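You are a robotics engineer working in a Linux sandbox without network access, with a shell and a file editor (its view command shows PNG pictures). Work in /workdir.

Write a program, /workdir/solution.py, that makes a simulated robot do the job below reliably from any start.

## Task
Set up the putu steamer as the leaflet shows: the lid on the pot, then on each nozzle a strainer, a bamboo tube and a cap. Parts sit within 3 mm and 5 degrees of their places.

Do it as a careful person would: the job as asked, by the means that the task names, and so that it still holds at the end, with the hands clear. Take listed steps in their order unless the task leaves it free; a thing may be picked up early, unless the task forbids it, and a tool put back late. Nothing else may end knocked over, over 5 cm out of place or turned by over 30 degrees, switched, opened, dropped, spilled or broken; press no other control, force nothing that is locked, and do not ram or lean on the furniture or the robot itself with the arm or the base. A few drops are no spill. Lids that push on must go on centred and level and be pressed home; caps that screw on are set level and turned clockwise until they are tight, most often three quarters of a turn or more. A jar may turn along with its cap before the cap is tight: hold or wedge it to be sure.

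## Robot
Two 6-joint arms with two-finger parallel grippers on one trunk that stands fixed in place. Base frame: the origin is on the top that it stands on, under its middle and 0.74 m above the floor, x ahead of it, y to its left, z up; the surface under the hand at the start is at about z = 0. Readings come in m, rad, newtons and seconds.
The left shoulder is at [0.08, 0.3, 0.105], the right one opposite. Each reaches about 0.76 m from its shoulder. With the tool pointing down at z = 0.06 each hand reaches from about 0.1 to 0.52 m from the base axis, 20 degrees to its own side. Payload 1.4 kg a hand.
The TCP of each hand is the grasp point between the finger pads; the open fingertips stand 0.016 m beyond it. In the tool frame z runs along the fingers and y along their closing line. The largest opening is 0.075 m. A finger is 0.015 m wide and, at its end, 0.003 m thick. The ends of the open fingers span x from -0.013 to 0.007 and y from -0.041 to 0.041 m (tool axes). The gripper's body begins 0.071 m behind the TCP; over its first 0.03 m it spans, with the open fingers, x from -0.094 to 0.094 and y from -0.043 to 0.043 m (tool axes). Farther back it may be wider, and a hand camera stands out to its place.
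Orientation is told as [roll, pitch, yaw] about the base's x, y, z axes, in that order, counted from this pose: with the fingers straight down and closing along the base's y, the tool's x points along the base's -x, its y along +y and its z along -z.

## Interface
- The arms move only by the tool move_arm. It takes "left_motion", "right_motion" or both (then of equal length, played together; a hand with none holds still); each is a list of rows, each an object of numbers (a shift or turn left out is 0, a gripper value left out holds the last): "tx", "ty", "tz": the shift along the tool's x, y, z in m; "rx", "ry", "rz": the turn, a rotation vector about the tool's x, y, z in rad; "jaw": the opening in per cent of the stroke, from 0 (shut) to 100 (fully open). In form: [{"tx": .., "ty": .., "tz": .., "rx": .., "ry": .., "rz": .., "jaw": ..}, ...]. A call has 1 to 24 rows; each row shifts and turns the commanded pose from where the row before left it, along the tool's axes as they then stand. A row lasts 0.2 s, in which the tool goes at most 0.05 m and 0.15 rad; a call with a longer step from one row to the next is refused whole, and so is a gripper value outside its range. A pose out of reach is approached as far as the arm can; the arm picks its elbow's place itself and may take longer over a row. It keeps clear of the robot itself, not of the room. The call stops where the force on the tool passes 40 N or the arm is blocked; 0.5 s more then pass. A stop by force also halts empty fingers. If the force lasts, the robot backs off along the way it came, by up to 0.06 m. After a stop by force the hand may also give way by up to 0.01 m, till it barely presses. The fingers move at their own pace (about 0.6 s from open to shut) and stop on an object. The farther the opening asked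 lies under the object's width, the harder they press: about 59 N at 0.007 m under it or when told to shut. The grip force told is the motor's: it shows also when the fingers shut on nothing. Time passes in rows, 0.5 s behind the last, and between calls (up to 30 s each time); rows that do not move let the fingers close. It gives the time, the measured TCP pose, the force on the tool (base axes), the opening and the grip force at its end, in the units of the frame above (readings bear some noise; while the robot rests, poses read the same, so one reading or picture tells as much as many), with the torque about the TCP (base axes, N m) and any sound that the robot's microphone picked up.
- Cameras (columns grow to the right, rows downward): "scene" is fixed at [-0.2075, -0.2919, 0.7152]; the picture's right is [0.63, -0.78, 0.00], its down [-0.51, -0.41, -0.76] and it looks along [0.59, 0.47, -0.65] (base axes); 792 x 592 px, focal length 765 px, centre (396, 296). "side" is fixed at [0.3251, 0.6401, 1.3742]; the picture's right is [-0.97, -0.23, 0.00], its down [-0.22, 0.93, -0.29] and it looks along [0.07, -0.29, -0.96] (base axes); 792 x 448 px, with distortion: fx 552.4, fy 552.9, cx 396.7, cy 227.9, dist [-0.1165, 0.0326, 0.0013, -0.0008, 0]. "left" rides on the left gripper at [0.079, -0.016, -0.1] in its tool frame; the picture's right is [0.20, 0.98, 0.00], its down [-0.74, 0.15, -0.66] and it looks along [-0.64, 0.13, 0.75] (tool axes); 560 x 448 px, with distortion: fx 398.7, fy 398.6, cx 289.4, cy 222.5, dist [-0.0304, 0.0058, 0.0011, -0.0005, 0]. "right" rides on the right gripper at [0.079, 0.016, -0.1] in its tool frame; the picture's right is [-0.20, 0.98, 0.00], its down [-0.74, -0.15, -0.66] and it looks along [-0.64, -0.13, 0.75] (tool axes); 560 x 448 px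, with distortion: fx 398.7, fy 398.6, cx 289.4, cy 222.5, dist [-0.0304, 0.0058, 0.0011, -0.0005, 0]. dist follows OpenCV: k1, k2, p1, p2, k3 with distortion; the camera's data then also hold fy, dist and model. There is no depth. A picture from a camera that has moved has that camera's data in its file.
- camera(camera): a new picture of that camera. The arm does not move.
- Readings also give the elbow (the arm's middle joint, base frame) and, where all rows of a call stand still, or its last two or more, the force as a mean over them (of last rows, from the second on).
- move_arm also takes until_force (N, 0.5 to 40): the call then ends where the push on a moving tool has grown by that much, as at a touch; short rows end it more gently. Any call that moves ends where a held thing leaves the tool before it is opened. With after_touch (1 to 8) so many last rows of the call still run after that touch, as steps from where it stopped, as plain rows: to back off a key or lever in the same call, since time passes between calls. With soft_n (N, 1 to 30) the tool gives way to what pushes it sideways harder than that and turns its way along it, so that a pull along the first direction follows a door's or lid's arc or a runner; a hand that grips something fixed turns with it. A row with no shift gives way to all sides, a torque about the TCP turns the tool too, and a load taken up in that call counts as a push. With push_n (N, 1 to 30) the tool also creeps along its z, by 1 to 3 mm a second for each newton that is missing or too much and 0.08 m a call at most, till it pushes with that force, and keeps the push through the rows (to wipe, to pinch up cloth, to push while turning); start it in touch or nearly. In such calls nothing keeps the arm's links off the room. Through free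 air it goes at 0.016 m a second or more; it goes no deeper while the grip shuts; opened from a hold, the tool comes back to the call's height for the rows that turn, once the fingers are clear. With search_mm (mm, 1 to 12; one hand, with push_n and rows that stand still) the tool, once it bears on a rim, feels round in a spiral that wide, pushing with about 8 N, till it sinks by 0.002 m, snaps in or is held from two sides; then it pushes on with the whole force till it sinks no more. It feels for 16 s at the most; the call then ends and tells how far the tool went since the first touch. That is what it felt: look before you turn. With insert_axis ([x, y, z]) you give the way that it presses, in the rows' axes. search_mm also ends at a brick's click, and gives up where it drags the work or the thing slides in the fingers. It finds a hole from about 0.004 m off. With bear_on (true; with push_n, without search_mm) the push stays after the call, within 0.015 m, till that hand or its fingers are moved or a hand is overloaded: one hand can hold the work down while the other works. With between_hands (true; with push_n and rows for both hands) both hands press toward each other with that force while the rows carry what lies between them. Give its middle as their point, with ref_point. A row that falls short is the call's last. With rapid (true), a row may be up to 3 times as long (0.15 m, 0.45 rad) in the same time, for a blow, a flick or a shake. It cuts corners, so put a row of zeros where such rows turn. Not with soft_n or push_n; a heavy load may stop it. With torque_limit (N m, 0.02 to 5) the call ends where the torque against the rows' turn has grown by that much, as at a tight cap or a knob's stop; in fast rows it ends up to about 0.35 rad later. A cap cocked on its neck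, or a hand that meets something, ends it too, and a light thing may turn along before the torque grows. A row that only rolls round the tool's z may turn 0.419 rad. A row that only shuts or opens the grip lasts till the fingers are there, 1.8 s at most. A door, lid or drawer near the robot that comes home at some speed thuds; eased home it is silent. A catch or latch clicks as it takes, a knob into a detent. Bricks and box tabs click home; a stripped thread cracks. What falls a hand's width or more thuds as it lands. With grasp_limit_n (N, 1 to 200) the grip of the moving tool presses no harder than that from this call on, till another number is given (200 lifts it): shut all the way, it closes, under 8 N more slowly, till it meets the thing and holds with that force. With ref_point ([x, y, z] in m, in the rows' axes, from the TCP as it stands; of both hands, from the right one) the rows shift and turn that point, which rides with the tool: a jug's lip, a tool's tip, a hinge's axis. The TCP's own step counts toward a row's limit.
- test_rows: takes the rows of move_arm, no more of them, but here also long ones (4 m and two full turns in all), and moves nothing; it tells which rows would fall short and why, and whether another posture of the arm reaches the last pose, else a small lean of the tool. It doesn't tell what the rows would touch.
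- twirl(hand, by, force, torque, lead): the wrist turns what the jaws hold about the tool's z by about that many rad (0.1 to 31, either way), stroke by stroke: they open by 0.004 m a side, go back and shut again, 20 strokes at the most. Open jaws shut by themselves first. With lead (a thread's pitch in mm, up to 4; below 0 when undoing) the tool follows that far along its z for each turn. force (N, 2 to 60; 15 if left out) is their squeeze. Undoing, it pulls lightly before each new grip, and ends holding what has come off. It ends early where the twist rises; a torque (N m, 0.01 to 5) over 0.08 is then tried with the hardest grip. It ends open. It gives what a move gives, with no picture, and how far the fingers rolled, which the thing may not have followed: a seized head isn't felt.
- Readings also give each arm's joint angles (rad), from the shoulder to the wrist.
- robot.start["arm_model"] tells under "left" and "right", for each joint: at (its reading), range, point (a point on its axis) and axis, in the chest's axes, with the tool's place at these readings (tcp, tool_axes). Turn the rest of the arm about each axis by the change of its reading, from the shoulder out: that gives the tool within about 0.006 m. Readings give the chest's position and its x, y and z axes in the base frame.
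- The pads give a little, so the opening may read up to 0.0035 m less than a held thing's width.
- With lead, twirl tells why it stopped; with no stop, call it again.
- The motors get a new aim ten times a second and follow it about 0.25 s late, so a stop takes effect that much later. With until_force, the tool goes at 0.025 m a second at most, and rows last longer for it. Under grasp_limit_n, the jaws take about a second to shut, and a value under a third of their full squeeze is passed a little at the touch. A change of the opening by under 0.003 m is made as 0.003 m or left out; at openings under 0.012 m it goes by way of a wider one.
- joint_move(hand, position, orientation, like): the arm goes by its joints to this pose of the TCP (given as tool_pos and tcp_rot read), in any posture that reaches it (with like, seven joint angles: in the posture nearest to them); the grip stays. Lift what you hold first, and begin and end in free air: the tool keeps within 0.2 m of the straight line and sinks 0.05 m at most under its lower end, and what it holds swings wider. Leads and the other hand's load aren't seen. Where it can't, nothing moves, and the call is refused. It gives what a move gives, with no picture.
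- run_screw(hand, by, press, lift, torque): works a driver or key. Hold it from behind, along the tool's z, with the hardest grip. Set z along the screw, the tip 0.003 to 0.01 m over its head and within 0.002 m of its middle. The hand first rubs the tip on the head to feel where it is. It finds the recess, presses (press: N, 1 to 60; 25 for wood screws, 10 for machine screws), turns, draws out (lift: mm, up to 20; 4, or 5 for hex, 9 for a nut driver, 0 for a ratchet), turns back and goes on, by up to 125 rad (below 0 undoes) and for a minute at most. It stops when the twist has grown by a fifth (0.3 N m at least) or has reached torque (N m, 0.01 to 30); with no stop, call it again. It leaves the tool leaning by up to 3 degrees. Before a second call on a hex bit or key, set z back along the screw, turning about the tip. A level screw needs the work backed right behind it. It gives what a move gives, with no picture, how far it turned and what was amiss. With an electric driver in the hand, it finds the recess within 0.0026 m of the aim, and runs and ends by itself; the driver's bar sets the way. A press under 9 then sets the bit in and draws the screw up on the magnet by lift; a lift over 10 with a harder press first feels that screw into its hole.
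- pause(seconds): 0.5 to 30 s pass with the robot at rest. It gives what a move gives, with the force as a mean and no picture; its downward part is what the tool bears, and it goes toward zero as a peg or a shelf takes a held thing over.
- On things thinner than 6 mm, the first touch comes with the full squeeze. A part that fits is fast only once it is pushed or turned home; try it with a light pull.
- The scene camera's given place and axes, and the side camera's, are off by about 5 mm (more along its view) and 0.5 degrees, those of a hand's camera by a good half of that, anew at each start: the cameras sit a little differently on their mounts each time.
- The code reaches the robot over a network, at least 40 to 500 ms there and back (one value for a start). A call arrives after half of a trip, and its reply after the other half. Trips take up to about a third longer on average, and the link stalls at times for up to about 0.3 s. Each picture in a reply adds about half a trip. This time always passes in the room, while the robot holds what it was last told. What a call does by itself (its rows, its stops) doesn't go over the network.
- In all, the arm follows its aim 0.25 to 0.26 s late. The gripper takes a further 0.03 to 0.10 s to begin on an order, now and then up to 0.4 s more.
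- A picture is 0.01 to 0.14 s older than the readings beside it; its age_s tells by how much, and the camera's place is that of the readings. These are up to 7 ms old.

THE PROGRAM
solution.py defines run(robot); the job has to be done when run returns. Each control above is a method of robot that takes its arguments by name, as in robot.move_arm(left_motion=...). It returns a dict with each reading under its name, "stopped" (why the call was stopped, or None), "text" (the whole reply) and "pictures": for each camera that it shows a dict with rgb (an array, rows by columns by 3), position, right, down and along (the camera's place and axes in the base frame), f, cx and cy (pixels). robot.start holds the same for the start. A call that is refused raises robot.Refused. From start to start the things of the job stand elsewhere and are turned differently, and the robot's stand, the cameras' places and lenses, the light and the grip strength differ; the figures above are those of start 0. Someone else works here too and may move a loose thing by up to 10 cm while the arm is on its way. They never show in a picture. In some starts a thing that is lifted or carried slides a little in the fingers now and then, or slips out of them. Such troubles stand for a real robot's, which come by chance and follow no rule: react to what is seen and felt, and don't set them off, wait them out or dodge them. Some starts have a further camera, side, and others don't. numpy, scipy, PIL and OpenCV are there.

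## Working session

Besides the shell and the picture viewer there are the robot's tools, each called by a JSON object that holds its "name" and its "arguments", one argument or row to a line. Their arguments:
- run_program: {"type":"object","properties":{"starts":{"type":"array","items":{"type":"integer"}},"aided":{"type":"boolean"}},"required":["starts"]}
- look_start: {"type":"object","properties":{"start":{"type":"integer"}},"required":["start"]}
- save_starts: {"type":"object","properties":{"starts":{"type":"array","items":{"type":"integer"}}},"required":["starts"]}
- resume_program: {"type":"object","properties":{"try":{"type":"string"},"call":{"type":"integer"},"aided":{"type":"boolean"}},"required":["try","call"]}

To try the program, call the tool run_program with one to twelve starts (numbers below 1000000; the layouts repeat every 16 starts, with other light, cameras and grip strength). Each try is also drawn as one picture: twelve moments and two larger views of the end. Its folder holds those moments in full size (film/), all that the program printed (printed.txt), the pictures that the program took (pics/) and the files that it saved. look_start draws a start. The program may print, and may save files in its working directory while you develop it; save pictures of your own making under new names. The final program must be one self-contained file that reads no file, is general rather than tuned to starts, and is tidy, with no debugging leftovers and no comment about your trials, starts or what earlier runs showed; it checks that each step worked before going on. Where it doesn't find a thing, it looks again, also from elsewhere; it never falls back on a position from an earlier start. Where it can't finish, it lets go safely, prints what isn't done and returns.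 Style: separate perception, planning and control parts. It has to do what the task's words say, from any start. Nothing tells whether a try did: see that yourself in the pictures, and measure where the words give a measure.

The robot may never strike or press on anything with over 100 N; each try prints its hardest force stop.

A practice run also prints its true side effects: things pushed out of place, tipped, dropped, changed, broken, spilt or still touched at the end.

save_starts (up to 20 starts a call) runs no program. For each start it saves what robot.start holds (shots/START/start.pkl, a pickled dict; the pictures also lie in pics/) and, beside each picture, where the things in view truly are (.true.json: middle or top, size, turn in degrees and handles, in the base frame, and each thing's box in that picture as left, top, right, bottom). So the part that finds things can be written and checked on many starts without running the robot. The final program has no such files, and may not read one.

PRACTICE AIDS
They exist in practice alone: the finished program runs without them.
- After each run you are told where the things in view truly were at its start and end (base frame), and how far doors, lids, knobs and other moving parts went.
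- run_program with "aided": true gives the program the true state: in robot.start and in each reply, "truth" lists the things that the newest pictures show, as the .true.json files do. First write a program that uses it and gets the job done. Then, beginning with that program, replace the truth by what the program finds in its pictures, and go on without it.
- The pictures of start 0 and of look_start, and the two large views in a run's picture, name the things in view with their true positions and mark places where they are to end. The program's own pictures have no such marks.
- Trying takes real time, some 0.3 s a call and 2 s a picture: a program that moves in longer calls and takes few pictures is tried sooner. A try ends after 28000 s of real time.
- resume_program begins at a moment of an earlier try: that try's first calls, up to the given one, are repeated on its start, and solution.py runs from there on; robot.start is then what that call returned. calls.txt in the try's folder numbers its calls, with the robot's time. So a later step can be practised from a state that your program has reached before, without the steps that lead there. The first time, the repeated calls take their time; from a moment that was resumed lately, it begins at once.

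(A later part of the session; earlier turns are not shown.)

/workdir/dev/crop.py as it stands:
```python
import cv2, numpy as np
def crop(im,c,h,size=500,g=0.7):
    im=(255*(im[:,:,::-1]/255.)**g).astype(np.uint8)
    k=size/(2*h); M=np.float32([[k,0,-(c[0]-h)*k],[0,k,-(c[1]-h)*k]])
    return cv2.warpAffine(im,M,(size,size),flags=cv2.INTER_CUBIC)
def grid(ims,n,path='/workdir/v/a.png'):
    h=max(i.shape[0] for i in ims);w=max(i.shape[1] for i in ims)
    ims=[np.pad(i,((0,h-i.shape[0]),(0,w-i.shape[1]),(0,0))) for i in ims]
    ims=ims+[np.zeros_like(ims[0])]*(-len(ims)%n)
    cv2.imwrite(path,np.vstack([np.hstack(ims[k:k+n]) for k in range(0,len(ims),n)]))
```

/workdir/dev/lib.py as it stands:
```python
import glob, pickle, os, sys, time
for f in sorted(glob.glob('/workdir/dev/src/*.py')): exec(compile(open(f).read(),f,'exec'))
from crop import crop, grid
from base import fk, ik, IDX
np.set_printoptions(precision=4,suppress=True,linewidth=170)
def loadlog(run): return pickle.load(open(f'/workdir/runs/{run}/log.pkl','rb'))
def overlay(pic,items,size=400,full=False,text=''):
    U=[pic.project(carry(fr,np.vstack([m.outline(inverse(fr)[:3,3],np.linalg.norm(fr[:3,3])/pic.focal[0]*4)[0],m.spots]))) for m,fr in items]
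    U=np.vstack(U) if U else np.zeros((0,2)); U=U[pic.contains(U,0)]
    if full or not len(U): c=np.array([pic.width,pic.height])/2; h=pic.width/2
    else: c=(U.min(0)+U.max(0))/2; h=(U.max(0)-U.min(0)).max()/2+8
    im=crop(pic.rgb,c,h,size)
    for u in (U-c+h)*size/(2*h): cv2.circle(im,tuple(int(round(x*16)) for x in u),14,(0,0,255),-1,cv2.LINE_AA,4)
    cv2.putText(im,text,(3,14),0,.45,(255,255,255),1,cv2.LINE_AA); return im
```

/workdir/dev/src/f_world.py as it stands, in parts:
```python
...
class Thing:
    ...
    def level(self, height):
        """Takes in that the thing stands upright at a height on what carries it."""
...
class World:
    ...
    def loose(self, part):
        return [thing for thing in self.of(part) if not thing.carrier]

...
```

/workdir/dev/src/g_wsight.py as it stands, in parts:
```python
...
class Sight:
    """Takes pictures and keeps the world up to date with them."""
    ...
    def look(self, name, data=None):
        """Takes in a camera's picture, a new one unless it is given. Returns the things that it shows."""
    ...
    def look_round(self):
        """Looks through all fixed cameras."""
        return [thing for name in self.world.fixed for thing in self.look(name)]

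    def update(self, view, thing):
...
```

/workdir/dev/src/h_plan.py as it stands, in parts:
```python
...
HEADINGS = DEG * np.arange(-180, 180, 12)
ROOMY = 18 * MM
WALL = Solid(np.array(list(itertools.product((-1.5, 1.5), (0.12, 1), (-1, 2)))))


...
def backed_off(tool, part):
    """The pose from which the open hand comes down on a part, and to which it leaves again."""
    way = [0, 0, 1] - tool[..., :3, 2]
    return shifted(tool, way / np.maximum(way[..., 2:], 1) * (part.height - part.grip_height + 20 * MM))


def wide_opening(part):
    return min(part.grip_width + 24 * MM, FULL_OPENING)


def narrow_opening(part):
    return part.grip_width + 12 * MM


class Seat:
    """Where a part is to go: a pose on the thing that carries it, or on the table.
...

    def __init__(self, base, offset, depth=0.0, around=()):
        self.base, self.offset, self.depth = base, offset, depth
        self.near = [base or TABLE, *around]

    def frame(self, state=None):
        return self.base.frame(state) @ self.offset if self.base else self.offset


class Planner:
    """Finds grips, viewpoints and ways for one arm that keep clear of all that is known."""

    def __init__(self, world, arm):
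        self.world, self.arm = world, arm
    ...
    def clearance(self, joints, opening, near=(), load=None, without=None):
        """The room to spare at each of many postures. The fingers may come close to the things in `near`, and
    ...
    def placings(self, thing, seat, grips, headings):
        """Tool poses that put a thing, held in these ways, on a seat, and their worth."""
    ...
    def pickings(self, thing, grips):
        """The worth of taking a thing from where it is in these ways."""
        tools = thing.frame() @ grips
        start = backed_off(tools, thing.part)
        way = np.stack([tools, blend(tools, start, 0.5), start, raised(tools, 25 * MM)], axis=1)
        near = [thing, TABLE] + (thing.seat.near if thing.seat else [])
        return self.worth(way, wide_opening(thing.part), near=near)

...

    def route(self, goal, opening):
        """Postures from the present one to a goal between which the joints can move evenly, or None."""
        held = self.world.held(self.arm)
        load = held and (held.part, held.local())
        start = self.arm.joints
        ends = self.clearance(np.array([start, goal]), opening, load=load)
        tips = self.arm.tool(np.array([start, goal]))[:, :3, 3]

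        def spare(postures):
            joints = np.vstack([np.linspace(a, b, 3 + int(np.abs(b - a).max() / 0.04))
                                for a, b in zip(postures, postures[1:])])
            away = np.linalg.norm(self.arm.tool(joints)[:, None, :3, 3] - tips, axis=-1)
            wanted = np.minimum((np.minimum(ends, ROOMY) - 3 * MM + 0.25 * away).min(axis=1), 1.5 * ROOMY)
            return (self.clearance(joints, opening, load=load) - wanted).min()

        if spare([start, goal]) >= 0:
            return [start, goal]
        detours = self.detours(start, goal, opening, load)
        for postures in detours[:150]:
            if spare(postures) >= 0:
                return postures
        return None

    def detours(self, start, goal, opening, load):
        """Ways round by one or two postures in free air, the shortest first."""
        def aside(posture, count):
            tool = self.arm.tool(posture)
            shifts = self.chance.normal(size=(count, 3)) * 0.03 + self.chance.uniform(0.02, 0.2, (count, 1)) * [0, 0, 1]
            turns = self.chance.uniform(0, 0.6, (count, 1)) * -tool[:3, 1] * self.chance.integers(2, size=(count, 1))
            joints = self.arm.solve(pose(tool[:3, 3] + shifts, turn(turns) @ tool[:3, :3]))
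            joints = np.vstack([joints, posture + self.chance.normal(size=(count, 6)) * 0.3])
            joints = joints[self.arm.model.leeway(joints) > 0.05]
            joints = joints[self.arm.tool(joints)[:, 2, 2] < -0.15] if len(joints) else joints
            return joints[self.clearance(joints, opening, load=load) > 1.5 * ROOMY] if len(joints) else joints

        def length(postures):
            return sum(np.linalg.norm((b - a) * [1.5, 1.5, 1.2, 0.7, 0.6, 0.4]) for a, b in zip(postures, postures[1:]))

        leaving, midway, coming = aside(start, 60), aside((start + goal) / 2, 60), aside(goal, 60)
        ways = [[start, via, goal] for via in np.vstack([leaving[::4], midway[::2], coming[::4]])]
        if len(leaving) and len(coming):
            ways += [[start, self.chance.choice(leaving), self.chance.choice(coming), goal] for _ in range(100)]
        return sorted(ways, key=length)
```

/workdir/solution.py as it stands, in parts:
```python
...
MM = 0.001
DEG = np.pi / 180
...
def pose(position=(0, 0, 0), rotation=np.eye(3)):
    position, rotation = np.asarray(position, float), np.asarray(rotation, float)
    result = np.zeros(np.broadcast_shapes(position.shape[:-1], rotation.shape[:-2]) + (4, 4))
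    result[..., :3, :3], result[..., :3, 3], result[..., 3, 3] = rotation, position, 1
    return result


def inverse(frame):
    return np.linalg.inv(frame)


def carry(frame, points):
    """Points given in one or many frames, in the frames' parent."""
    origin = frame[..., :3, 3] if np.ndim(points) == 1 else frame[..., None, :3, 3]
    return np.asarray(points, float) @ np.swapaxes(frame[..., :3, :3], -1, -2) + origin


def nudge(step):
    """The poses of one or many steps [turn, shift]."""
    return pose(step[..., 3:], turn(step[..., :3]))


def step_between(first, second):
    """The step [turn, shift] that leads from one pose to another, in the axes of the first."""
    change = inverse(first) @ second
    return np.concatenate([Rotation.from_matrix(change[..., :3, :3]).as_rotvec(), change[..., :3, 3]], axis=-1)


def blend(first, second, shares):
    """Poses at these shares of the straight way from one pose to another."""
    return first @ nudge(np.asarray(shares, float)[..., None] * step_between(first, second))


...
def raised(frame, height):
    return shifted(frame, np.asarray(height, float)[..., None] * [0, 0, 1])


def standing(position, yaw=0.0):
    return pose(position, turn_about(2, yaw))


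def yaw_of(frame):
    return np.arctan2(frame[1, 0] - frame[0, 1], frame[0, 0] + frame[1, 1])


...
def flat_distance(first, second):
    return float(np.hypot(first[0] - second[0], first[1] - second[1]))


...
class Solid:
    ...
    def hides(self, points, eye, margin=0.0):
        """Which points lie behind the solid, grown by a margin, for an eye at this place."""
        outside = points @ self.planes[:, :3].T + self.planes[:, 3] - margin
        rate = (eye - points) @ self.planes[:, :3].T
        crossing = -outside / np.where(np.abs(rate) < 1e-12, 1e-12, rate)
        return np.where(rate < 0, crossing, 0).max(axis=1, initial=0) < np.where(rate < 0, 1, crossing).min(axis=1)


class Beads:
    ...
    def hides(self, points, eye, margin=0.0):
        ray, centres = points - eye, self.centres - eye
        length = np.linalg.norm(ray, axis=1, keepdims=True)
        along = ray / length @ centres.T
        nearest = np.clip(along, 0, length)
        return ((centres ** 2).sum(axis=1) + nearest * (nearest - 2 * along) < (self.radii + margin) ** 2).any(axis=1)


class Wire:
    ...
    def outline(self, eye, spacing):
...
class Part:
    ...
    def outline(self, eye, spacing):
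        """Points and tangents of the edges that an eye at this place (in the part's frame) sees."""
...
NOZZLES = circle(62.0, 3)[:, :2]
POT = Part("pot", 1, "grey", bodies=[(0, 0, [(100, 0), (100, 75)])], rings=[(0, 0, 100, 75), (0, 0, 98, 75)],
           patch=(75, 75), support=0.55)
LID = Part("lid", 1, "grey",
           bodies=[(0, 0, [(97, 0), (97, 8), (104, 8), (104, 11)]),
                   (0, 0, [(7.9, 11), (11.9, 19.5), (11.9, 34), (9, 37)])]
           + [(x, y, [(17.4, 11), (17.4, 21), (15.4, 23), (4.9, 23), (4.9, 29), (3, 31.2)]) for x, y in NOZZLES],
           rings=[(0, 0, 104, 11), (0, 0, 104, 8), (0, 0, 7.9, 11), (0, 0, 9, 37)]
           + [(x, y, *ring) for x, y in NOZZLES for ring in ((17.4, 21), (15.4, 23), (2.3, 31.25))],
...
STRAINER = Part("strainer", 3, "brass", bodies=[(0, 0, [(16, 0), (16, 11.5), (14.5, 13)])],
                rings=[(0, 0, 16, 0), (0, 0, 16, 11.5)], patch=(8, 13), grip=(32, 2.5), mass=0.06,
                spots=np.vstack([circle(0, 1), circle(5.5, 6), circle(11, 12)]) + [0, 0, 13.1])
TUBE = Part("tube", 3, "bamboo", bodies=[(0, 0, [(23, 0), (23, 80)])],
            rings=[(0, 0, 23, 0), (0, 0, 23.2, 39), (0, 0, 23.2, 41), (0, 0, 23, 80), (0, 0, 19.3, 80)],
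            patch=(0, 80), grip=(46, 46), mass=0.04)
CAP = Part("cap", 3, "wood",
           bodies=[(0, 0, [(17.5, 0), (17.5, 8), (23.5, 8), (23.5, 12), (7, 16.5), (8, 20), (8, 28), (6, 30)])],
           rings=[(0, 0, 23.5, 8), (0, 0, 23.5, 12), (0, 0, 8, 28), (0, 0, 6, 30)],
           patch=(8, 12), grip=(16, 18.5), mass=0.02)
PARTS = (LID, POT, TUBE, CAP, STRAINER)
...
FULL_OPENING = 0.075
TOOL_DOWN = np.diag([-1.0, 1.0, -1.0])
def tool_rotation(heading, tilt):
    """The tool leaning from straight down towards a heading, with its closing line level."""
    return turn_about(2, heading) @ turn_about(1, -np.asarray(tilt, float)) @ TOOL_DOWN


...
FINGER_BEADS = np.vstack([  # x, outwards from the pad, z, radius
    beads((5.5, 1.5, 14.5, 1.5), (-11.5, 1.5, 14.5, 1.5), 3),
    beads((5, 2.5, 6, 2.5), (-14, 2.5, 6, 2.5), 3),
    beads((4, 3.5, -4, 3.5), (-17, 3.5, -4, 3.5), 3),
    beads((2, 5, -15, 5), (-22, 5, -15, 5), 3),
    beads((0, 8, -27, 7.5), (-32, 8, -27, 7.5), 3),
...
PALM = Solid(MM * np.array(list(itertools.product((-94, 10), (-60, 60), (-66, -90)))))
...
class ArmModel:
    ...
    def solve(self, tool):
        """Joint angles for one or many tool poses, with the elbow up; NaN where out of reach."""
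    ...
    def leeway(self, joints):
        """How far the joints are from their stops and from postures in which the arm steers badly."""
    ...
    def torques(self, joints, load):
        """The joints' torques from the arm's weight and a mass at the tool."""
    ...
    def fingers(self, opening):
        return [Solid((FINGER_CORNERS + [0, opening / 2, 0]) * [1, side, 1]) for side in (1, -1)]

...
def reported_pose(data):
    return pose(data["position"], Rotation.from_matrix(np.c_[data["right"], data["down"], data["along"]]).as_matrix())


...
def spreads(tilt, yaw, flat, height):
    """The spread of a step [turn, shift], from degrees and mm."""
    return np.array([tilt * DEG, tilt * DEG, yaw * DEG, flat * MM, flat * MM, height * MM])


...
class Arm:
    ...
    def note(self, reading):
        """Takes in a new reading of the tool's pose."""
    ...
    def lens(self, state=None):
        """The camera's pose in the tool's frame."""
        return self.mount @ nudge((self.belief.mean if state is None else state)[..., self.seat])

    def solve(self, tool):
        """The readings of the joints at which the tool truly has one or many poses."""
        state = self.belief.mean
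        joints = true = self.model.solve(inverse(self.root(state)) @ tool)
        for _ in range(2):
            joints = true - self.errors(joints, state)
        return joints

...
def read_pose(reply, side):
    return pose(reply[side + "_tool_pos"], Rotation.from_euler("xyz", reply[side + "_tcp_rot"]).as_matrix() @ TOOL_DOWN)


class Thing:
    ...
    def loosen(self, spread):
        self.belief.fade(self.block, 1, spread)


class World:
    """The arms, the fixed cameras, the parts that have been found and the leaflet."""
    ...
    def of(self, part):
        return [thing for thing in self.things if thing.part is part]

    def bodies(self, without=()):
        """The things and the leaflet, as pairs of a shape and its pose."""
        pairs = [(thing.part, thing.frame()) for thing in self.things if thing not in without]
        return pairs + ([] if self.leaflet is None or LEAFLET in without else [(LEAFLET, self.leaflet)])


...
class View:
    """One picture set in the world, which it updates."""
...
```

```bash
cd /workdir/dev; python - <<'E'
f='src/h_plan.py'
s=open(f).read()
i=s.index('    def route(')
s=s[:i]+'''    def viewpoint(self, targets, weights):
        """The posture, well above the table, from which the hand's camera best sees some points."""
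        arm, count = self.arm, 4000
        swing, out = self.chance.uniform(-1.5, 1.5, count), self.chance.uniform(0.15, 0.6, count)
        places = np.c_[out * np.cos(swing), out * np.sin(swing), self.chance.uniform(0.02, 0.22, count)]
        joints = arm.solve(pose(arm.model.origin + places, tool_rotation(swing + self.chance.normal(0, 0.6, count),
                                                                         self.chance.uniform(-0.1, 0.8, count))))
        joints = joints[arm.model.leeway(joints) > 0.1]
        cameras = arm.tool(joints) @ arm.lens()
        seen = carry(inverse(cameras), targets)
        distance = np.linalg.norm(seen, axis=-1)
        slant = np.abs(seen[..., :2]) / np.maximum(seen[..., 2:], 1e-3) / [0.62, 0.48]
        steepness = (cameras[:, None, 2, 3] - targets[:, 2]) / distance
        quality = (np.clip(4 * (1 - slant.max(axis=-1)), 0, 1) * np.clip(4 * (steepness - 0.3), 0, 1)
                   * np.clip((0.6 - distance) / 0.3, 0, 1) * weights)
        effort = 1 - 0.04 * np.abs(joints - arm.joints).sum(axis=1)
        best = np.argsort(-quality.sum(axis=1) * effort)[:150]
        best = best[(self.clearance(joints[best], arm.opening) > ROOMY)
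                    & (self.headroom(joints[best], arm.opening) > CRUISE + 10 * MM)][:30]
        scores = []
        for index in best:
            covers = [(shape, arm.tool(joints[index])) for shape in arm.model.fingers(arm.opening) + [PALM]]
            for shape, frame in covers + self.world.bodies():
                points, eye = carry(inverse(frame), targets), carry(inverse(frame), cameras[index, :3, 3])
                quality[index] *= ~shape.hides(points, eye, 5 * MM) | (shape.distance(points) < 6 * MM)
            scores.append(quality[index].sum() * effort[index])
        return joints[best[np.argmax(scores)]] if max(scores, default=0) > 0 else None

    def headroom(self, joints, opening, load=None):
        """How high the hand and its load are above the table at each of many postures."""
        centres, radii = self.arm.outline(joints, opening)
        least = (centres[..., 2] - radii)[:, :2 * len(FINGER_BEADS) + len(self.arm.model.hand_beads)].min(axis=1)
        return np.minimum(least, (self.arm.tool(joints) @ load[1])[:, 2, 3]) if load else least

    def route(self, goal, opening):
        """Postures from the present one to a goal between which the joints can move evenly, or None."""
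        held = self.world.held(self.arm)
        load = held and (held.part, held.local())
        start = self.arm.joints
        ends = np.array([start, goal])
        rooms, heights = self.clearance(ends, opening, load=load), self.headroom(ends, opening, load)
        tips = self.arm.tool(ends)[:, :3, 3]

        def spare(postures, climb):
            joints = np.vstack([np.linspace(a, b, 3 + int(np.abs(b - a).max() / 0.04))
                                for a, b in zip(postures, postures[1:])])
            away = self.arm.tool(joints)[:, None, :3, 3] - tips
            floor = heights - 5 * MM + climb * np.maximum(np.linalg.norm(away[..., :2], axis=-1) - 0.04, 0)
            if (self.headroom(joints, opening, load) < np.minimum(floor.min(axis=1), CRUISE)).any():
                return -1
            wanted = np.minimum(rooms, ROOMY) - 3 * MM + 0.2 * np.linalg.norm(away, axis=-1)
            return (self.clearance(joints, opening, load=load) - np.minimum(wanted.min(axis=1), ROOMY)).min()

        if spare([start, goal], 1.0) >= 0:
            return [start, goal]
        detours = self.detours(start, goal, opening, load)
        for climb in (1.0, 0.0):
            for postures in detours:
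                if spare(postures, climb) >= 0:
                    return postures
        return None

'''+s[s.index('    def detours('):]
s=s.replace("ROOMY = 18 * MM\n","ROOMY = 18 * MM\nCRUISE = 0.095\n")
open(f,'w').write(s)
E
cat > src/i_hand.py <<'E'


# ======================================================================================================
# Control
# ======================================================================================================

class Trouble(Exception):
    """A step didn't go as planned."""


class Hand:
    """Moves one arm and its gripper. The joints are soft, so the arm is told to go beyond where it is to be."""

    COMPLIANCE = np.array([0.013, 0.013, 0.013, 0.09, 0.09, 0.09])
    ROW_SHIFT, ROW_TURN, ROWS = 0.045, 0.135, 21

    def __init__(self, robot, world, arm):
        self.robot, self.arm, self.planner = robot, arm, Planner(world, arm)
        self.told = None
        self.trim = np.zeros(6)

    def call(self, control, **arguments):
        """Makes a call that moves this arm. Returns why it stopped early, if it did."""
        arm = self.arm
        try:
            reply = getattr(self.robot, control)(**arguments)
        except self.robot.Refused as refusal:
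            raise Trouble(f"the {arm.side} arm refused a move: {refusal}") from refusal
        arm.note(read_pose(reply, arm.side))
        arm.opening = reply[arm.side + "_finger_gap"]
        if reply["stopped"]:
            self.told = None
        return reply["stopped"]

    def order(self, joints):
        """What to tell the joints so that they come to these readings."""
        model = self.arm.model
        return joints + self.trim + self.COMPLIANCE * (model.torques(joints, 0) - model.torques(joints, self.arm.load))

    def anchor(self):
        """Tells the arm its pose outright, so that later rows start from a known command."""
        self.trim = np.zeros(6)
        model = self.arm.model
        told = np.clip(self.order(self.arm.joints), model.LOW + 0.01, model.HIGH - 0.01)
        tool = model.tool(told)
        angles = Rotation.from_matrix(tool[:3, :3] @ TOOL_DOWN).as_euler("xyz")
        self.call("joint_move", hand=self.arm.side, position=tool[:3, 3].tolist(), orientation=angles.tolist(),
                  like=np.insert(told, 2, 0).tolist())
        self.told = told

    def play(self, postures, pace=1.0, opening=None, **options):
        """Moves evenly through some postures, starting and ending gently. Returns why it stopped early, if it did."""
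        model = self.arm.model
        if np.isnan(postures).any() or model.leeway(np.array(postures)[-1]) < -0.05:
            raise Trouble(f"a pose is out of the {self.arm.side} arm's reach")
        known = self.told is not None
        corners = np.vstack([self.told if known else self.order(self.arm.joints), self.order(np.array(postures))])
        path = np.vstack([np.linspace(a, b, 12, endpoint=False) for a, b in zip(corners, corners[1:])] + [corners[-1]])
        tools = model.tool(path)
        sizes = np.linalg.norm(step_between(tools[:-1], tools[1:]).reshape(-1, 2, 3), axis=-1)
        length = np.r_[0, np.cumsum((sizes / [self.ROW_TURN, self.ROW_SHIFT]).max(axis=1) + 1e-9)]
        calls = int(length[-1] / pace * np.pi / 2 / (self.ROWS - 2)) + 1
        count = int(length[-1] / pace * np.pi / 2 / calls) + 2
        for call in range(calls):
            marks = (call + (1 - np.cos(np.linspace(0, np.pi, count + 1))) / 2) / calls * length[-1]
            told = np.array([np.interp(marks, length, angles) for angles in path.T]).T
            tools = model.tool(told)
            rows = [dict(zip(("rx", "ry", "rz", "tx", "ty", "tz"), step.tolist()))
                    for step in step_between(tools[:-1], tools[1:])]
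            if opening is not None:
                rows[0]["jaw"] = 100 * opening / FULL_OPENING
            self.told = told[-1] if known else None
            stopped = self.call("move_arm", **{self.arm.side + "_motion": rows + [{}] * 2}, **options)
            if stopped:
                return stopped
        return None

    def move(self, postures, pace=1.0, **options):
        stopped = self.play(postures, pace, **options)
        if stopped:
            raise Trouble(stopped)

    def travel(self, goal, opening=None):
        """Goes to a posture by a clear way."""
        if np.isnan(goal).any():
            raise Trouble(f"a pose is out of the {self.arm.side} arm's reach")
        if self.told is None:
            self.anchor()
        postures = self.planner.route(goal, max(self.arm.opening, opening or 0))
        if postures is None:
            raise Trouble(f"the {self.arm.side} arm finds no clear way")
        self.trim = np.zeros(6)
        self.move(postures[1:], 0.6 if self.arm.load > 0.2 else 0.9, opening=opening)

    def straight(self, tool):
        """Postures along the straight way to a pose of the tool."""
        return self.arm.solve(blend(self.arm.tool(), tool, [0.25, 0.5, 0.75, 1]))

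    def settle(self, tool, tolerance=0.8 * MM):
        """Goes to a pose that is close by, and makes up for what the joints' friction leaves."""
        goal = self.arm.solve(tool)
        self.move(self.straight(tool), 0.3)
        for _ in range(4):
            miss = tool[:3, 3] - self.arm.tool()[:3, 3]
            if np.linalg.norm(miss * [1, 1, 0.6]) < tolerance:
                break
            self.trim = self.trim + 0.7 * np.clip(goal - self.arm.joints, -0.03, 0.03)
            self.move([goal], 0.3)

    def set_opening(self, opening, **options):
        rows = [{"jaw": 100 * opening / FULL_OPENING}]
        self.call("move_arm", **{self.arm.side + "_motion": rows}, **options)
E
cat > src/j_job.py <<'E'


# ======================================================================================================
# The job
# ======================================================================================================

REST = np.array([0, -0.3, 1.6, 1.2, np.pi / 2, 0])
STEP_LIMIT = 30


class Job:
    """Works through the leaflet's steps, going by what is seen to be in place."""

    def __init__(self, robot):
        self.robot = robot
        self.world = World(robot.start)
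        self.sight = Sight(robot, self.world)
        self.hands = [Hand(robot, self.world, arm) for arm in self.world.arms.values()]
        self.hand = self.hands[0]
        self.views = {hand: 0 for hand in self.hands}

    # --- the order of work ---

    def do(self):
        """Tells what is left undone, if anything is."""
        self.begin()
        for _ in range(STEP_LIMIT):
            try:
                self.survey()
                part, seats = self.next_step()
                if not part:
                    self.rest(self.hand)
                    return None
                self.fill(part, seats)
            except Trouble as trouble:
                print("Trouble:", trouble)
                self.recover()
        return "something"

    def placed(self, part, nozzle=None):
        return next((thing for thing in self.world.of(part) if thing.seat and thing.seat.nozzle == nozzle), None)

    def next_step(self):
        """The kind of part that comes next, and the seats that still lack one."""
        pot, lid = self.world.of(POT)[0], self.placed(LID)
        if not lid:
            return LID, [Seat(pot, standing([0, 0, 67 * MM]), 8 * MM)]
        for part in (STRAINER, TUBE, CAP):
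            seats = []
            for nozzle, (x, y) in enumerate(MM * NOZZLES):
                if self.placed(part, nozzle):
                    continue
                if part is STRAINER:
                    seats.append(Seat(lid, standing([x, y, 23 * MM]), 8 * MM, [pot], nozzle))
                elif part is TUBE:
                    around = [pot, self.placed(STRAINER, nozzle)]
                    seats.append(Seat(lid, standing([x, y, 11 * MM]), 25 * MM, around, nozzle))
                else:
                    seats.append(Seat(self.placed(TUBE, nozzle), standing([0, 0, 72 * MM]), 8 * MM, [], nozzle))
            if seats:
                return part, seats
        return None, []

    def fill(self, part, seats):
        """Puts one part on one of some seats."""
        self.sight.look_round()
        for hand in sorted(self.hands, key=lambda hand: hand is not self.hand):
            origin = hand.arm.model.origin
            for seat in sorted(seats, key=lambda seat: -flat_distance(seat.frame()[:3, 3], origin)):
                plans = [(*hand.planner.grip(thing, seat), thing) for thing in self.world.loose(part)]
                worth, grip, thing = max(plans, key=lambda plan: plan[0], default=(-1, None, None))
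                if worth > 0:
                    self.switch_to(hand)
                    self.take(thing, grip)
                    self.put(thing, seat)
                    print(f"A {part.name} is in its place.")
                    return
        raise Trouble(f"no {part.name} can be reached")

    # --- looking ---

    def begin(self):
        pictures = self.robot.start["pictures"]
        for name in list(self.world.fixed) + list(self.world.arms):
            self.sight.look(name, pictures[name])
        for hand in self.hands:
            hand.anchor()
            hand.move([hand.arm.joints - [0, 0.3, 0, 0, 0, 0]], 0.7)
            self.sight.look(hand.arm.side)
        self.rest(self.hands[1])
        self.sight.look_round()

    def survey(self):
        """Looks from place to place until all parts are found and the arm's errors are known."""
        world, sight, hand = self.world, self.sight, self.hand
        for _ in range(8):
            unsure = [thing for thing in world.things if not thing.carrier and (not thing.confirmed or thing.misses)]
            missing = any(len(world.of(part)) < part.count for part in PARTS)
            if not unsure and not missing and self.views[hand] >= 3:
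                return
            things = [thing for thing in world.things if not thing.carrier or thing.part is LID]
            targets = np.array([carry(thing.frame(), [0, 0, thing.part.patch.mean()]) for thing in things])
            weights = np.array([1.0 if thing in unsure else 0.1 for thing in things])
            if missing:
                targets = np.vstack([targets.reshape(-1, 3), SEARCH_GRID])
                weights = np.r_[weights, 5 * sight.promise / sight.promise.sum()]
            posture = hand.planner.viewpoint(targets, weights)
            if posture is None:
                break
            hand.travel(posture, FULL_OPENING)
            sight.look(hand.arm.side)
            self.views[hand] += 1
        if not world.of(POT):
            raise Trouble("the pot isn't found")

    def see(self, thing):
        """Looks at a thing with the hand's camera; it has to be where it was."""
        if thing not in self.sight.look(self.hand.arm.side):
            raise Trouble(f"the {thing.part.name} isn't seen where it was")

    def watch(self, thing):
        """Looks how a thing lies in the fingers, where it may have slid. Returns all that is seen."""
        for spread in (spreads(1, 0.5, 1, 1), spreads(6, 3, 5, 5)):
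            thing.loosen(spread)
            seen = self.sight.look(self.hand.arm.side)
            if thing in seen:
                return seen + (self.sight.look_round() if thing.part is LID else [])
        raise Trouble(f"the {thing.part.name} isn't seen in the fingers")

    # --- handling ---

    def rest(self, hand):
        hand.travel(REST)

    def switch_to(self, hand):
        if hand is not self.hand:
            self.rest(self.hand)
            self.hand = hand
            self.survey()

    def take(self, thing, grip):
        """Takes a thing and lifts it clear."""
        hand, arm, part = self.hand, self.hand.arm, thing.part
        hand.travel(arm.solve(backed_off(thing.frame() @ grip, part)), wide_opening(part))
        self.see(thing)
        if hand.planner.pickings(thing, grip[None])[0] < 0:
            raise Trouble(f"there is no room for the planned grip on the {part.name}")
        hand.settle(backed_off(thing.frame() @ grip, part), 3 * MM)
        hand.move(hand.straight(raised(thing.frame() @ grip, 3 * MM)), 0.3, until_force=12)
        self.see(thing)
        hand.settle(thing.frame() @ grip, 1.2 * MM)
        hand.set_opening(0, grasp_limit_n=200 if part is LID else 30)
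        if abs(arm.opening + 1.5 * MM - part.grip_width) > 3.5 * MM:
            raise Trouble(f"the fingers haven't closed on the {part.name}")
        depth = thing.seat.depth if thing.seat else 0
        thing.put(thing.frame(), spreads(1, 1, 1.5, 0.7), arm)
        thing.seat = None
        lifted = raised(arm.tool(), depth + 25 * MM)
        start = arm.joints
        arm.load = part.mass
        hand.move([start, *hand.straight(lifted)], 0.25)
        self.watch(thing)

    def put(self, thing, seat):
        """Seats the thing that the hand holds, lets go and checks the result."""
        hand, arm, part = self.hand, self.hand.arm, thing.part
        worth = hand.planner.placings(thing, seat, inverse(thing.local()), HEADINGS)[1]
        if worth.max() < 0:
            raise Trouble(f"the {part.name} can't be seated as it lies in the fingers")
        heading = standing([0, 0, 0], HEADINGS[worth.argmax()])

        def above(height):
            return raised(seat.frame() @ heading, height) @ inverse(thing.local())

        hand.travel(arm.solve(above(seat.depth + 15 * MM)))
        self.watch(thing)
        for _ in range(3):
            for _ in range(4):
                hand.settle(above(seat.depth + 4 * MM))
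                self.watch(thing)
                aside, _, lean = seat.miss(thing)
                if aside < 1 * MM and lean < 1.2 * DEG:
                    break
            hand.move(hand.straight(above(-3 * MM)), 0.12)
            self.watch(thing)
            if seat.miss(thing)[1] < 2.5 * MM:
                break
            hand.move(hand.straight(raised(arm.tool(), 8 * MM)), 0.2)
        else:
            raise Trouble(f"the {part.name} doesn't go into its seat")
        self.release(thing, seat)

    def release(self, thing, seat):
        hand, arm, part = self.hand, self.hand.arm, thing.part
        arm.load = 0.0
        if part is LID:
            hand.move([arm.joints], 0.2)
        hand.set_opening(narrow_opening(part))
        thing.put(seat.frame() @ standing([0, 0, 0], yaw_of(inverse(seat.frame()) @ thing.frame())),
                  spreads(3, 2, 2.5, 3), seat.base)
        thing.seat = seat
        hand.move(hand.straight(backed_off(arm.tool(), part)), 0.3)
        self.see(thing)
        aside, height, lean = seat.miss(thing)
        if aside > 3 * MM or height > 2.5 * MM or lean > 3 * DEG:
            raise Trouble(f"the {part.name} doesn't sit right")
        thing.level(seat.offset[2, 3])

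    def recover(self):
        raise SystemError("stop")


def run(robot):
    left = Job(robot).do()
    print(f"Not done: {left}." if left else "The steamer is set up.")
E
python - <<'E'
f='/workdir/dev/src/h_plan.py'
s=open(f).read()
s=s.replace('''depth=0.0, around=()):
        self.base, self.offset, self.depth = base, offset, depth''','''depth=0.0, around=(), nozzle=None):
        self.base, self.offset, self.depth, self.nozzle = base, offset, depth, nozzle''')
s=s.replace('''if self.base else self.offset
''','''if self.base else self.offset

    def miss(self, thing):
        """How far a thing is beside the seat and above it, and how much it leans."""
        local = inverse(self.frame()) @ thing.frame()
        return np.hypot(local[0, 3], local[1, 3]), local[2, 3], np.arccos(min(local[2, 2], 1))
''')
open(f,'w').write(s)
E
cat > hook.py <<'E'


# ---------------- development hook ----------------
import pickle as _pk, io as _io, time as _tm, traceback as _tb, os as _os
_CONST={n:globals()[n] for n in ('POT','LID','STRAINER','TUBE','CAP','LEAFLET')}
class _P(_pk.Pickler):
    def persistent_id(s,o):
        if isinstance(o,type) and globals().get(o.__name__) is o and o.__module__==World.__module__: return o.__name__
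        for n,v in _CONST.items():
            if o is v: return n
def _dumps(o):
    b=_io.BytesIO(); _P(b).dump(o); return b.getvalue()
_L={'f':None,'n':0,'t':0,'truth':[],'calls':0}
def _log(*a): print(*a,file=_L['f'],flush=True)
_NAME={'putu pot':POT,'nozzle lid':LID,'brass strainer':STRAINER,'bamboo tube':TUBE,'wooden cap':CAP}
def _v(x,k=1e3,n=1): return '['+' '.join(f'{a*k:.{n}f}' for a in np.ravel(x))+']'
class _R:
    def __init__(s,r): s.r=r; s.start=r.start; s.Refused=r.Refused
    def __getattr__(s,name):
        def f(**k):
            _L['calls']+=1; r=getattr(s.r,name)(**k)
            if 'time_s' in r: _L['t']=r['time_s']
            if name=='camera': _L['truth']=r.get('truth',[])
            _L['reply']=r
            return r
        return f
def _err(th):
    c=carry(th.frame(),th.part.middle); T=[t for t in _L['truth'] if _NAME.get(t['name']) is th.part]
    if not T: return ''
    t=min(T,key=lambda t:np.linalg.norm(c-t['centre'])); return _v(c-t['centre'],n=0)+(f"t{t['tilt']:.0f}" if t.get('tilt') else '')
_look=Sight.look
def _look2(s,name,data=None):
    if data is None: data=s.robot.camera(camera=name)['pictures'][name]
    else: _L['truth']=s.robot.start.get('truth',[])
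    _L['n']+=1; _L['v']=[]; t0=_tm.process_time()
    open(f"looks/{_L['n']:03d}.pkl",'wb').write(_dumps(dict(name=name,data=data,world=s.world,palettes=s.palettes,truth=_L['truth'],merit=s.leaflet_merit,sight={k:v for k,v in s.__dict__.items() if k!='robot'})))
    old=list(s.world.things); r=_look(s,name,data)
    _log(f"  #{_L['n']} {name} c{_L['calls']} {_tm.process_time()-t0:.1f}s",*[f'{a}{_err(th) if th in r else ""}' for th,a in _L['v']],*[f'NEW:{th.part.name[:3]}{_v(th.position,1,2)}{_err(th)}' for th in s.world.things if th not in old],*[f'DEL:{th.part.name[:3]}{_v(th.position,1,2)}' for th in old if th not in s.world.things])
    return r
Sight.look=_look2
_follow=View.follow
def _follow2(s,th):
    s.last=None; s.world.belief.surprise=-1; r=_follow(s,th); f=s.last
    if f is not None and (r!='hidden' or s.arm and f.count>20) or r=='gone':
        _L['v'].append((th,f"{th.part.name[:3]}{'*' if isinstance(th.carrier,Arm) else ''}:{'' if r=='seen' else r.upper()}"+(f"{f.support:.2f}"+(f"s{f.spots}" if f.spots else '')+(f"x{s.world.belief.surprise:.0f}" if s.world.belief.surprise>15 else '') if f else '')))
    return r
View.follow=_follow2
_call=Hand.call
def _call2(s,control,**k):
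    r=_call(s,control,**k); a=s.arm; rows=k.get(a.side+'_motion',[]); rp=_L['reply']
    e='' if s.told is None else _v((a.model.tool(s.order(a.joints)-s.trim)-a.model.tool(s.told-s.trim))[:3,3])
    T=a.tool(); _log(f"    c{_L['calls']} {_L['t']:.0f}s {a.side[0]} {control[0]}{len(rows)} at{_v(T[:3,3],n=1)} t{np.degrees(np.arctan2(-T[2,0],-T[2,2])):.0f} err{e} F{_v(rp[a.side+'_wrist_force'],1,0)} gap{a.opening*1e3:.1f}",r or '')
    return r
Hand.call=_call2
_miss=Seat.miss
def _miss2(s,th):
    r=_miss(s,th); _log(f'      miss {_v((inverse(standing(s.frame()[:3,3]))@th.frame())[:3,3])} lean {r[2]/DEG:.1f}'); return r
Seat.miss=_miss2
def _wrap(cls,name):
    f=getattr(cls,name)
    def g(s,*a,**k):
        _log(f"{name}",*[f'{x.part.name}{_v(x.position,1,3)}' for x in a if isinstance(x,Thing)],*[x.name for x in a if isinstance(x,Part)],*[f'seat{x.nozzle}' for x in a if isinstance(x,Seat)],f"(cpu {_tm.process_time()-_L['t0']:.0f})")
        return f(s,*a,**k)
    setattr(cls,name,g)
for _n,_f in list(Job.__dict__.items()):
    if callable(_f) and _n not in ('__init__','placed','next_step','see','watch','do') and not isinstance(_f,staticmethod): _wrap(Job,_n)
_init=Trouble.__init__
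def _init2(s,*a): _init(s,*a); _log('TROUBLE',*a)
Trouble.__init__=_init2
_run=run
def run(robot):
    _os.makedirs('looks',exist_ok=True); _L.update(f=open('log.txt','w'),n=0,calls=0,t0=_tm.process_time())
    try: _run(_R(robot))
    except BaseException: _log(_tb.format_exc()); raise
E
cat > build.sh <<'E'
#!/bin/bash
cd /workdir/dev
cat src/*.py > ../solution.py
[ "$1" = final ] || cat hook.py >> ../solution.py
python -c "import ast;ast.parse(open('../solution.py').read())"
E
chmod +x build.sh; ./build.sh; ls src
cat >> lib.py <<'E'
class _U(pickle.Unpickler):
    def persistent_load(s,n): return globals()[n]
def loadlook(run,n):
    d=glob.glob(f'/workdir/runs/{run}*')[0]
    return _U(open(f'{d}/looks/{int(n):03d}.pkl','rb')).load()
E
cat > fake.py <<'E'
# kinematic dry run: checks the code paths without the simulator
import sys,os,pickle
sys.path.insert(0,'/workdir'); os.makedirs('/tmp/fake',exist_ok=True); os.chdir('/tmp/fake')
import solution as S, numpy as np
from scipy.spatial.transform import Rotation
class R:
    class Refused(Exception): pass
    def __init__(s,n):
        s.start=pickle.load(open(f'/workdir/shots/{n}/start.pkl','rb')); s.T={k:S.read_pose(s.start,k) for k in('left','right')}; s.gap=dict(left=.075,right=.075); s.n=0
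    def rep(s):
        d=dict(time_s=0,stopped=None)
        for k,T in s.T.items(): d.update({k+'_tool_pos':T[:3,3].tolist(),k+'_tcp_rot':Rotation.from_matrix(T[:3,:3]@S.TOOL_DOWN).as_euler('xyz').tolist(),k+'_finger_gap':s.gap[k],k+'_wrist_force':[0,0,0]})
        return d
    def joint_move(s,hand,position,orientation,like): s.T[hand]=S.pose(position,Rotation.from_euler('xyz',orientation).as_matrix()@S.TOOL_DOWN); return s.rep()
    def move_arm(s,**k):
        for side in s.T:
            rows=k.get(side+'_motion',[]); assert len(rows)<=24
            for r in rows:
                st=np.array([r.get(a,0.) for a in('rx','ry','rz','tx','ty','tz')]); assert np.linalg.norm(st[:3])<=.15 and np.linalg.norm(st[3:])<=.05,st
                s.T[side]=s.T[side]@S.nudge(st)
        return s.rep()
    def camera(s,camera):
        d=dict(s.start['pictures'][camera])
        if camera in s.T:
            s.n+=1
            if s.n>int(sys.argv[2]): raise SystemExit
            C=s.T[camera]@S.inverse(S.read_pose(s.start,camera))@S.reported_pose(d); d.update(position=C[:3,3],right=C[:3,0],down=C[:3,1],along=C[:3,2],rgb=np.full_like(d['rgb'],100))
        return dict(pictures={camera:d})
S.run(R(int(sys.argv[1])))
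E
python fake.py 0 4; cut -c1-260 /tmp/fake/log.txt | head -60
```

```text
a_head.py
b_parts.py
c_arm.py
d_track.py
f_world.py
g_view.py
g_wsight.py
h_plan.py
i_hand.py
j_job.py
begin (cpu 0)
  #1 scene c0 3.6s NEW:lid[0.61 0.29 0.00] NEW:pot[0.36 0.13 0.00] NEW:tub[0.28 0.30 0.00] NEW:tub[0.46 -0.02 0.00] NEW:tub[0.17 -0.03 0.00] NEW:cap[0.20 0.25 0.00] NEW:cap[0.24 -0.10 0.00] NEW:cap[0.35 -0.19 0.00] NEW:str[0.42 0.34 0.00]
  #2 side c0 2.2s lid:0.75 pot:0.95 tub:0.78 tub:0.71 tub:0.68 cap:0.59 cap:0.59 NEW:str[0.54 0.45 0.00] NEW:str[0.44 0.42 0.00]
  #3 left c0 1.4s lid:0.75 NEW:str[0.41 0.33 0.00] NEW:str[0.44 0.42 0.00] DEL:str[0.42 0.34 0.00] DEL:str[0.44 0.42 0.00]
  #4 right c0 0.7s cap:HIDDEN0.97
    c1 0s l j0 at[387.9 295.2 110.6] t-4 err F[0 0 0] gap75.0 
    c2 0s l m8 at[371.6 295.3 202.4] t13 err[-0.0 -0.0 0.0] F[0 0 0] gap75.0 
  #5 left c3 0.7s lid:MISSED0.00 str:MISSED0.00 str:GONE0.00 str:GONE0.00 DEL:str[0.41 0.33 0.00] DEL:str[0.44 0.42 0.00]
    c4 0s r j0 at[391.0 -296.7 111.8] t-5 err F[0 0 0] gap75.0 
    c5 0s r m8 at[373.8 -296.8 205.0] t13 err[-0.0 0.0 0.0] F[0 0 0] gap75.0 
  #6 right c6 0.4s
rest (cpu 9)
    c7 0s r m9 at[328.7 -300.0 254.4] t35 err[-0.0 -0.0 0.0] F[0 0 0] gap75.0 
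  #7 scene c8 2.0s lid:0.60 pot:0.76 tub:0.82 tub:0.82 tub:0.80 cap:0.65 cap:0.76 str:0.97 NEW:str[0.41 0.33 0.00] NEW:str[0.43 0.42 0.00]
  #8 side c9 1.5s lid:0.60 tub:0.78 tub:0.70 tub:0.66 cap:0.58 cap:0.49 str:0.98 str:0.98
survey (cpu 13)
    c10 0s l m15 at[308.8 173.5 143.8] t0 err[-0.0 0.0 0.0] F[0 0 0] gap75.0 
  #9 left c11 0.9s cap:MISSED0.00 str:MISSED0.00 str:MISSED0.00
    c12 0s l m10 at[287.5 273.8 140.0] t1 err[-0.0 0.0 0.0] F[0 0 0] gap75.0 
  #10 left c13 0.8s tub:MISSED0.00 str:MISSED0.00 str:MISSED0.00 str:MISSED0.00
    c14 0s l m15 at[264.2 289.2 147.5] t-1 err[-0.0 0.0 0.0] F[0 0 0] gap75.0 
    c15 0s l m15 at[266.6 295.0 154.1] t-3 err[-0.0 0.0 0.0] F[0 0 0] gap75.0 
Traceback (most recent call last):
  File "/workdir/solution.py", line 1836, in run
    try: _run(_R(robot))
         ~~~~^^^^^^^^^^^
  File "/workdir/solution.py", line 1762, in run
    left = Job(robot).do()
  File "/workdir/solution.py", line 1577, in do
    self.survey()
    ~~~~~~~~~~~^^
  File "/workdir/solution.py", line 1826, in g
    return f(s,*a,**k)
  File "/workdir/solution.py", line 1659, in survey
    sight.look(hand.arm.side)
    ~~~~~~~~~~^^^^^^^^^^^^^^^
  File "/workdir/solution.py", line 1796, in _look2
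    if data is None: data=s.robot.camera(camera=name)['pictures'][name]
                          ~~~~~~~~~~~~~~^^^^^^^^^^^^^
  File "/workdir/solution.py", line 1784, in f
    _L['calls']+=1; r=getattr(s.r,name)(**k)
                      ~~~~~~~~~~~~~~~~~^^^^^
  File "/workdir/dev/fake.py", line 26, in camera
    if s.n>int(sys.argv[2]): raise SystemExit
                             ^^^^^^^^^^^^^^^^
SystemExit
```

{"name": "run_program", "arguments": {
  "starts": [0],
  "aided": true
}}

```text
start 0: the program ran to its end; ended at 576 s after 322 calls; force stops 0; side effects: none; picture: runs/008_start0/film.png
truly, at the start (base frame, m): putu pot middle [0.366, 0.125, 0.038], turned -50.0 degrees; nozzle lid middle [0.602, 0.298, 0.019], turned -137.0 degrees; brass strainer middle [0.419, 0.329, 0.007], turned -87.0 degrees; bamboo tube middle [0.281, 0.294, 0.04], turned 68.0 degrees; wooden cap middle [0.199, 0.242, 0.015], turned 131.0 degrees; brass strainer middle [0.443, 0.421, 0.007], turned 110.0 degrees; bamboo tube middle [0.457, -0.025, 0.04], turned 98.0 degrees; wooden cap middle [0.352, -0.198, 0.015], turned 115.0 degrees; brass strainer middle [0.547, 0.448, 0.007], turned 150.0 degrees; bamboo tube middle [0.171, -0.041, 0.04], turned -98.0 degrees; wooden cap middle [0.237, -0.108, 0.015], turned -82.0 degrees; steamer leaflet middle [0.647, -0.081, 0.133], turned -139.0 degrees
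truly, at the end (base frame, m): putu pot middle [0.366, 0.125, 0.038], turned -50.0 degrees; nozzle lid middle [0.365, 0.125, 0.086], turned -175.0 degrees; brass strainer middle [0.309, 0.151, 0.097], turned -123.0 degrees; bamboo tube middle [0.416, 0.161, 0.118], turned 53.0 degrees; wooden cap middle [0.308, 0.152, 0.165], turned -157.0 degrees; bamboo tube middle [0.308, 0.151, 0.118], turned 87.0 degrees; wooden cap middle [0.417, 0.161, 0.165], turned 174.0 degrees; bamboo tube middle [0.371, 0.063, 0.118], turned -62.0 degrees; wooden cap middle [0.372, 0.063, 0.165], turned -47.0 degrees; steamer leaflet middle [0.647, -0.081, 0.133], turned -139.0 degrees
A lid is in its place.
A strainer is in its place.
A strainer is in its place.
A strainer is in its place.
A tube is in its place.
A tube is in its place.
A tube is in its place.
A cap is in its place.
A cap is in its place.
A cap is in its place.
The steamer is set up.
```

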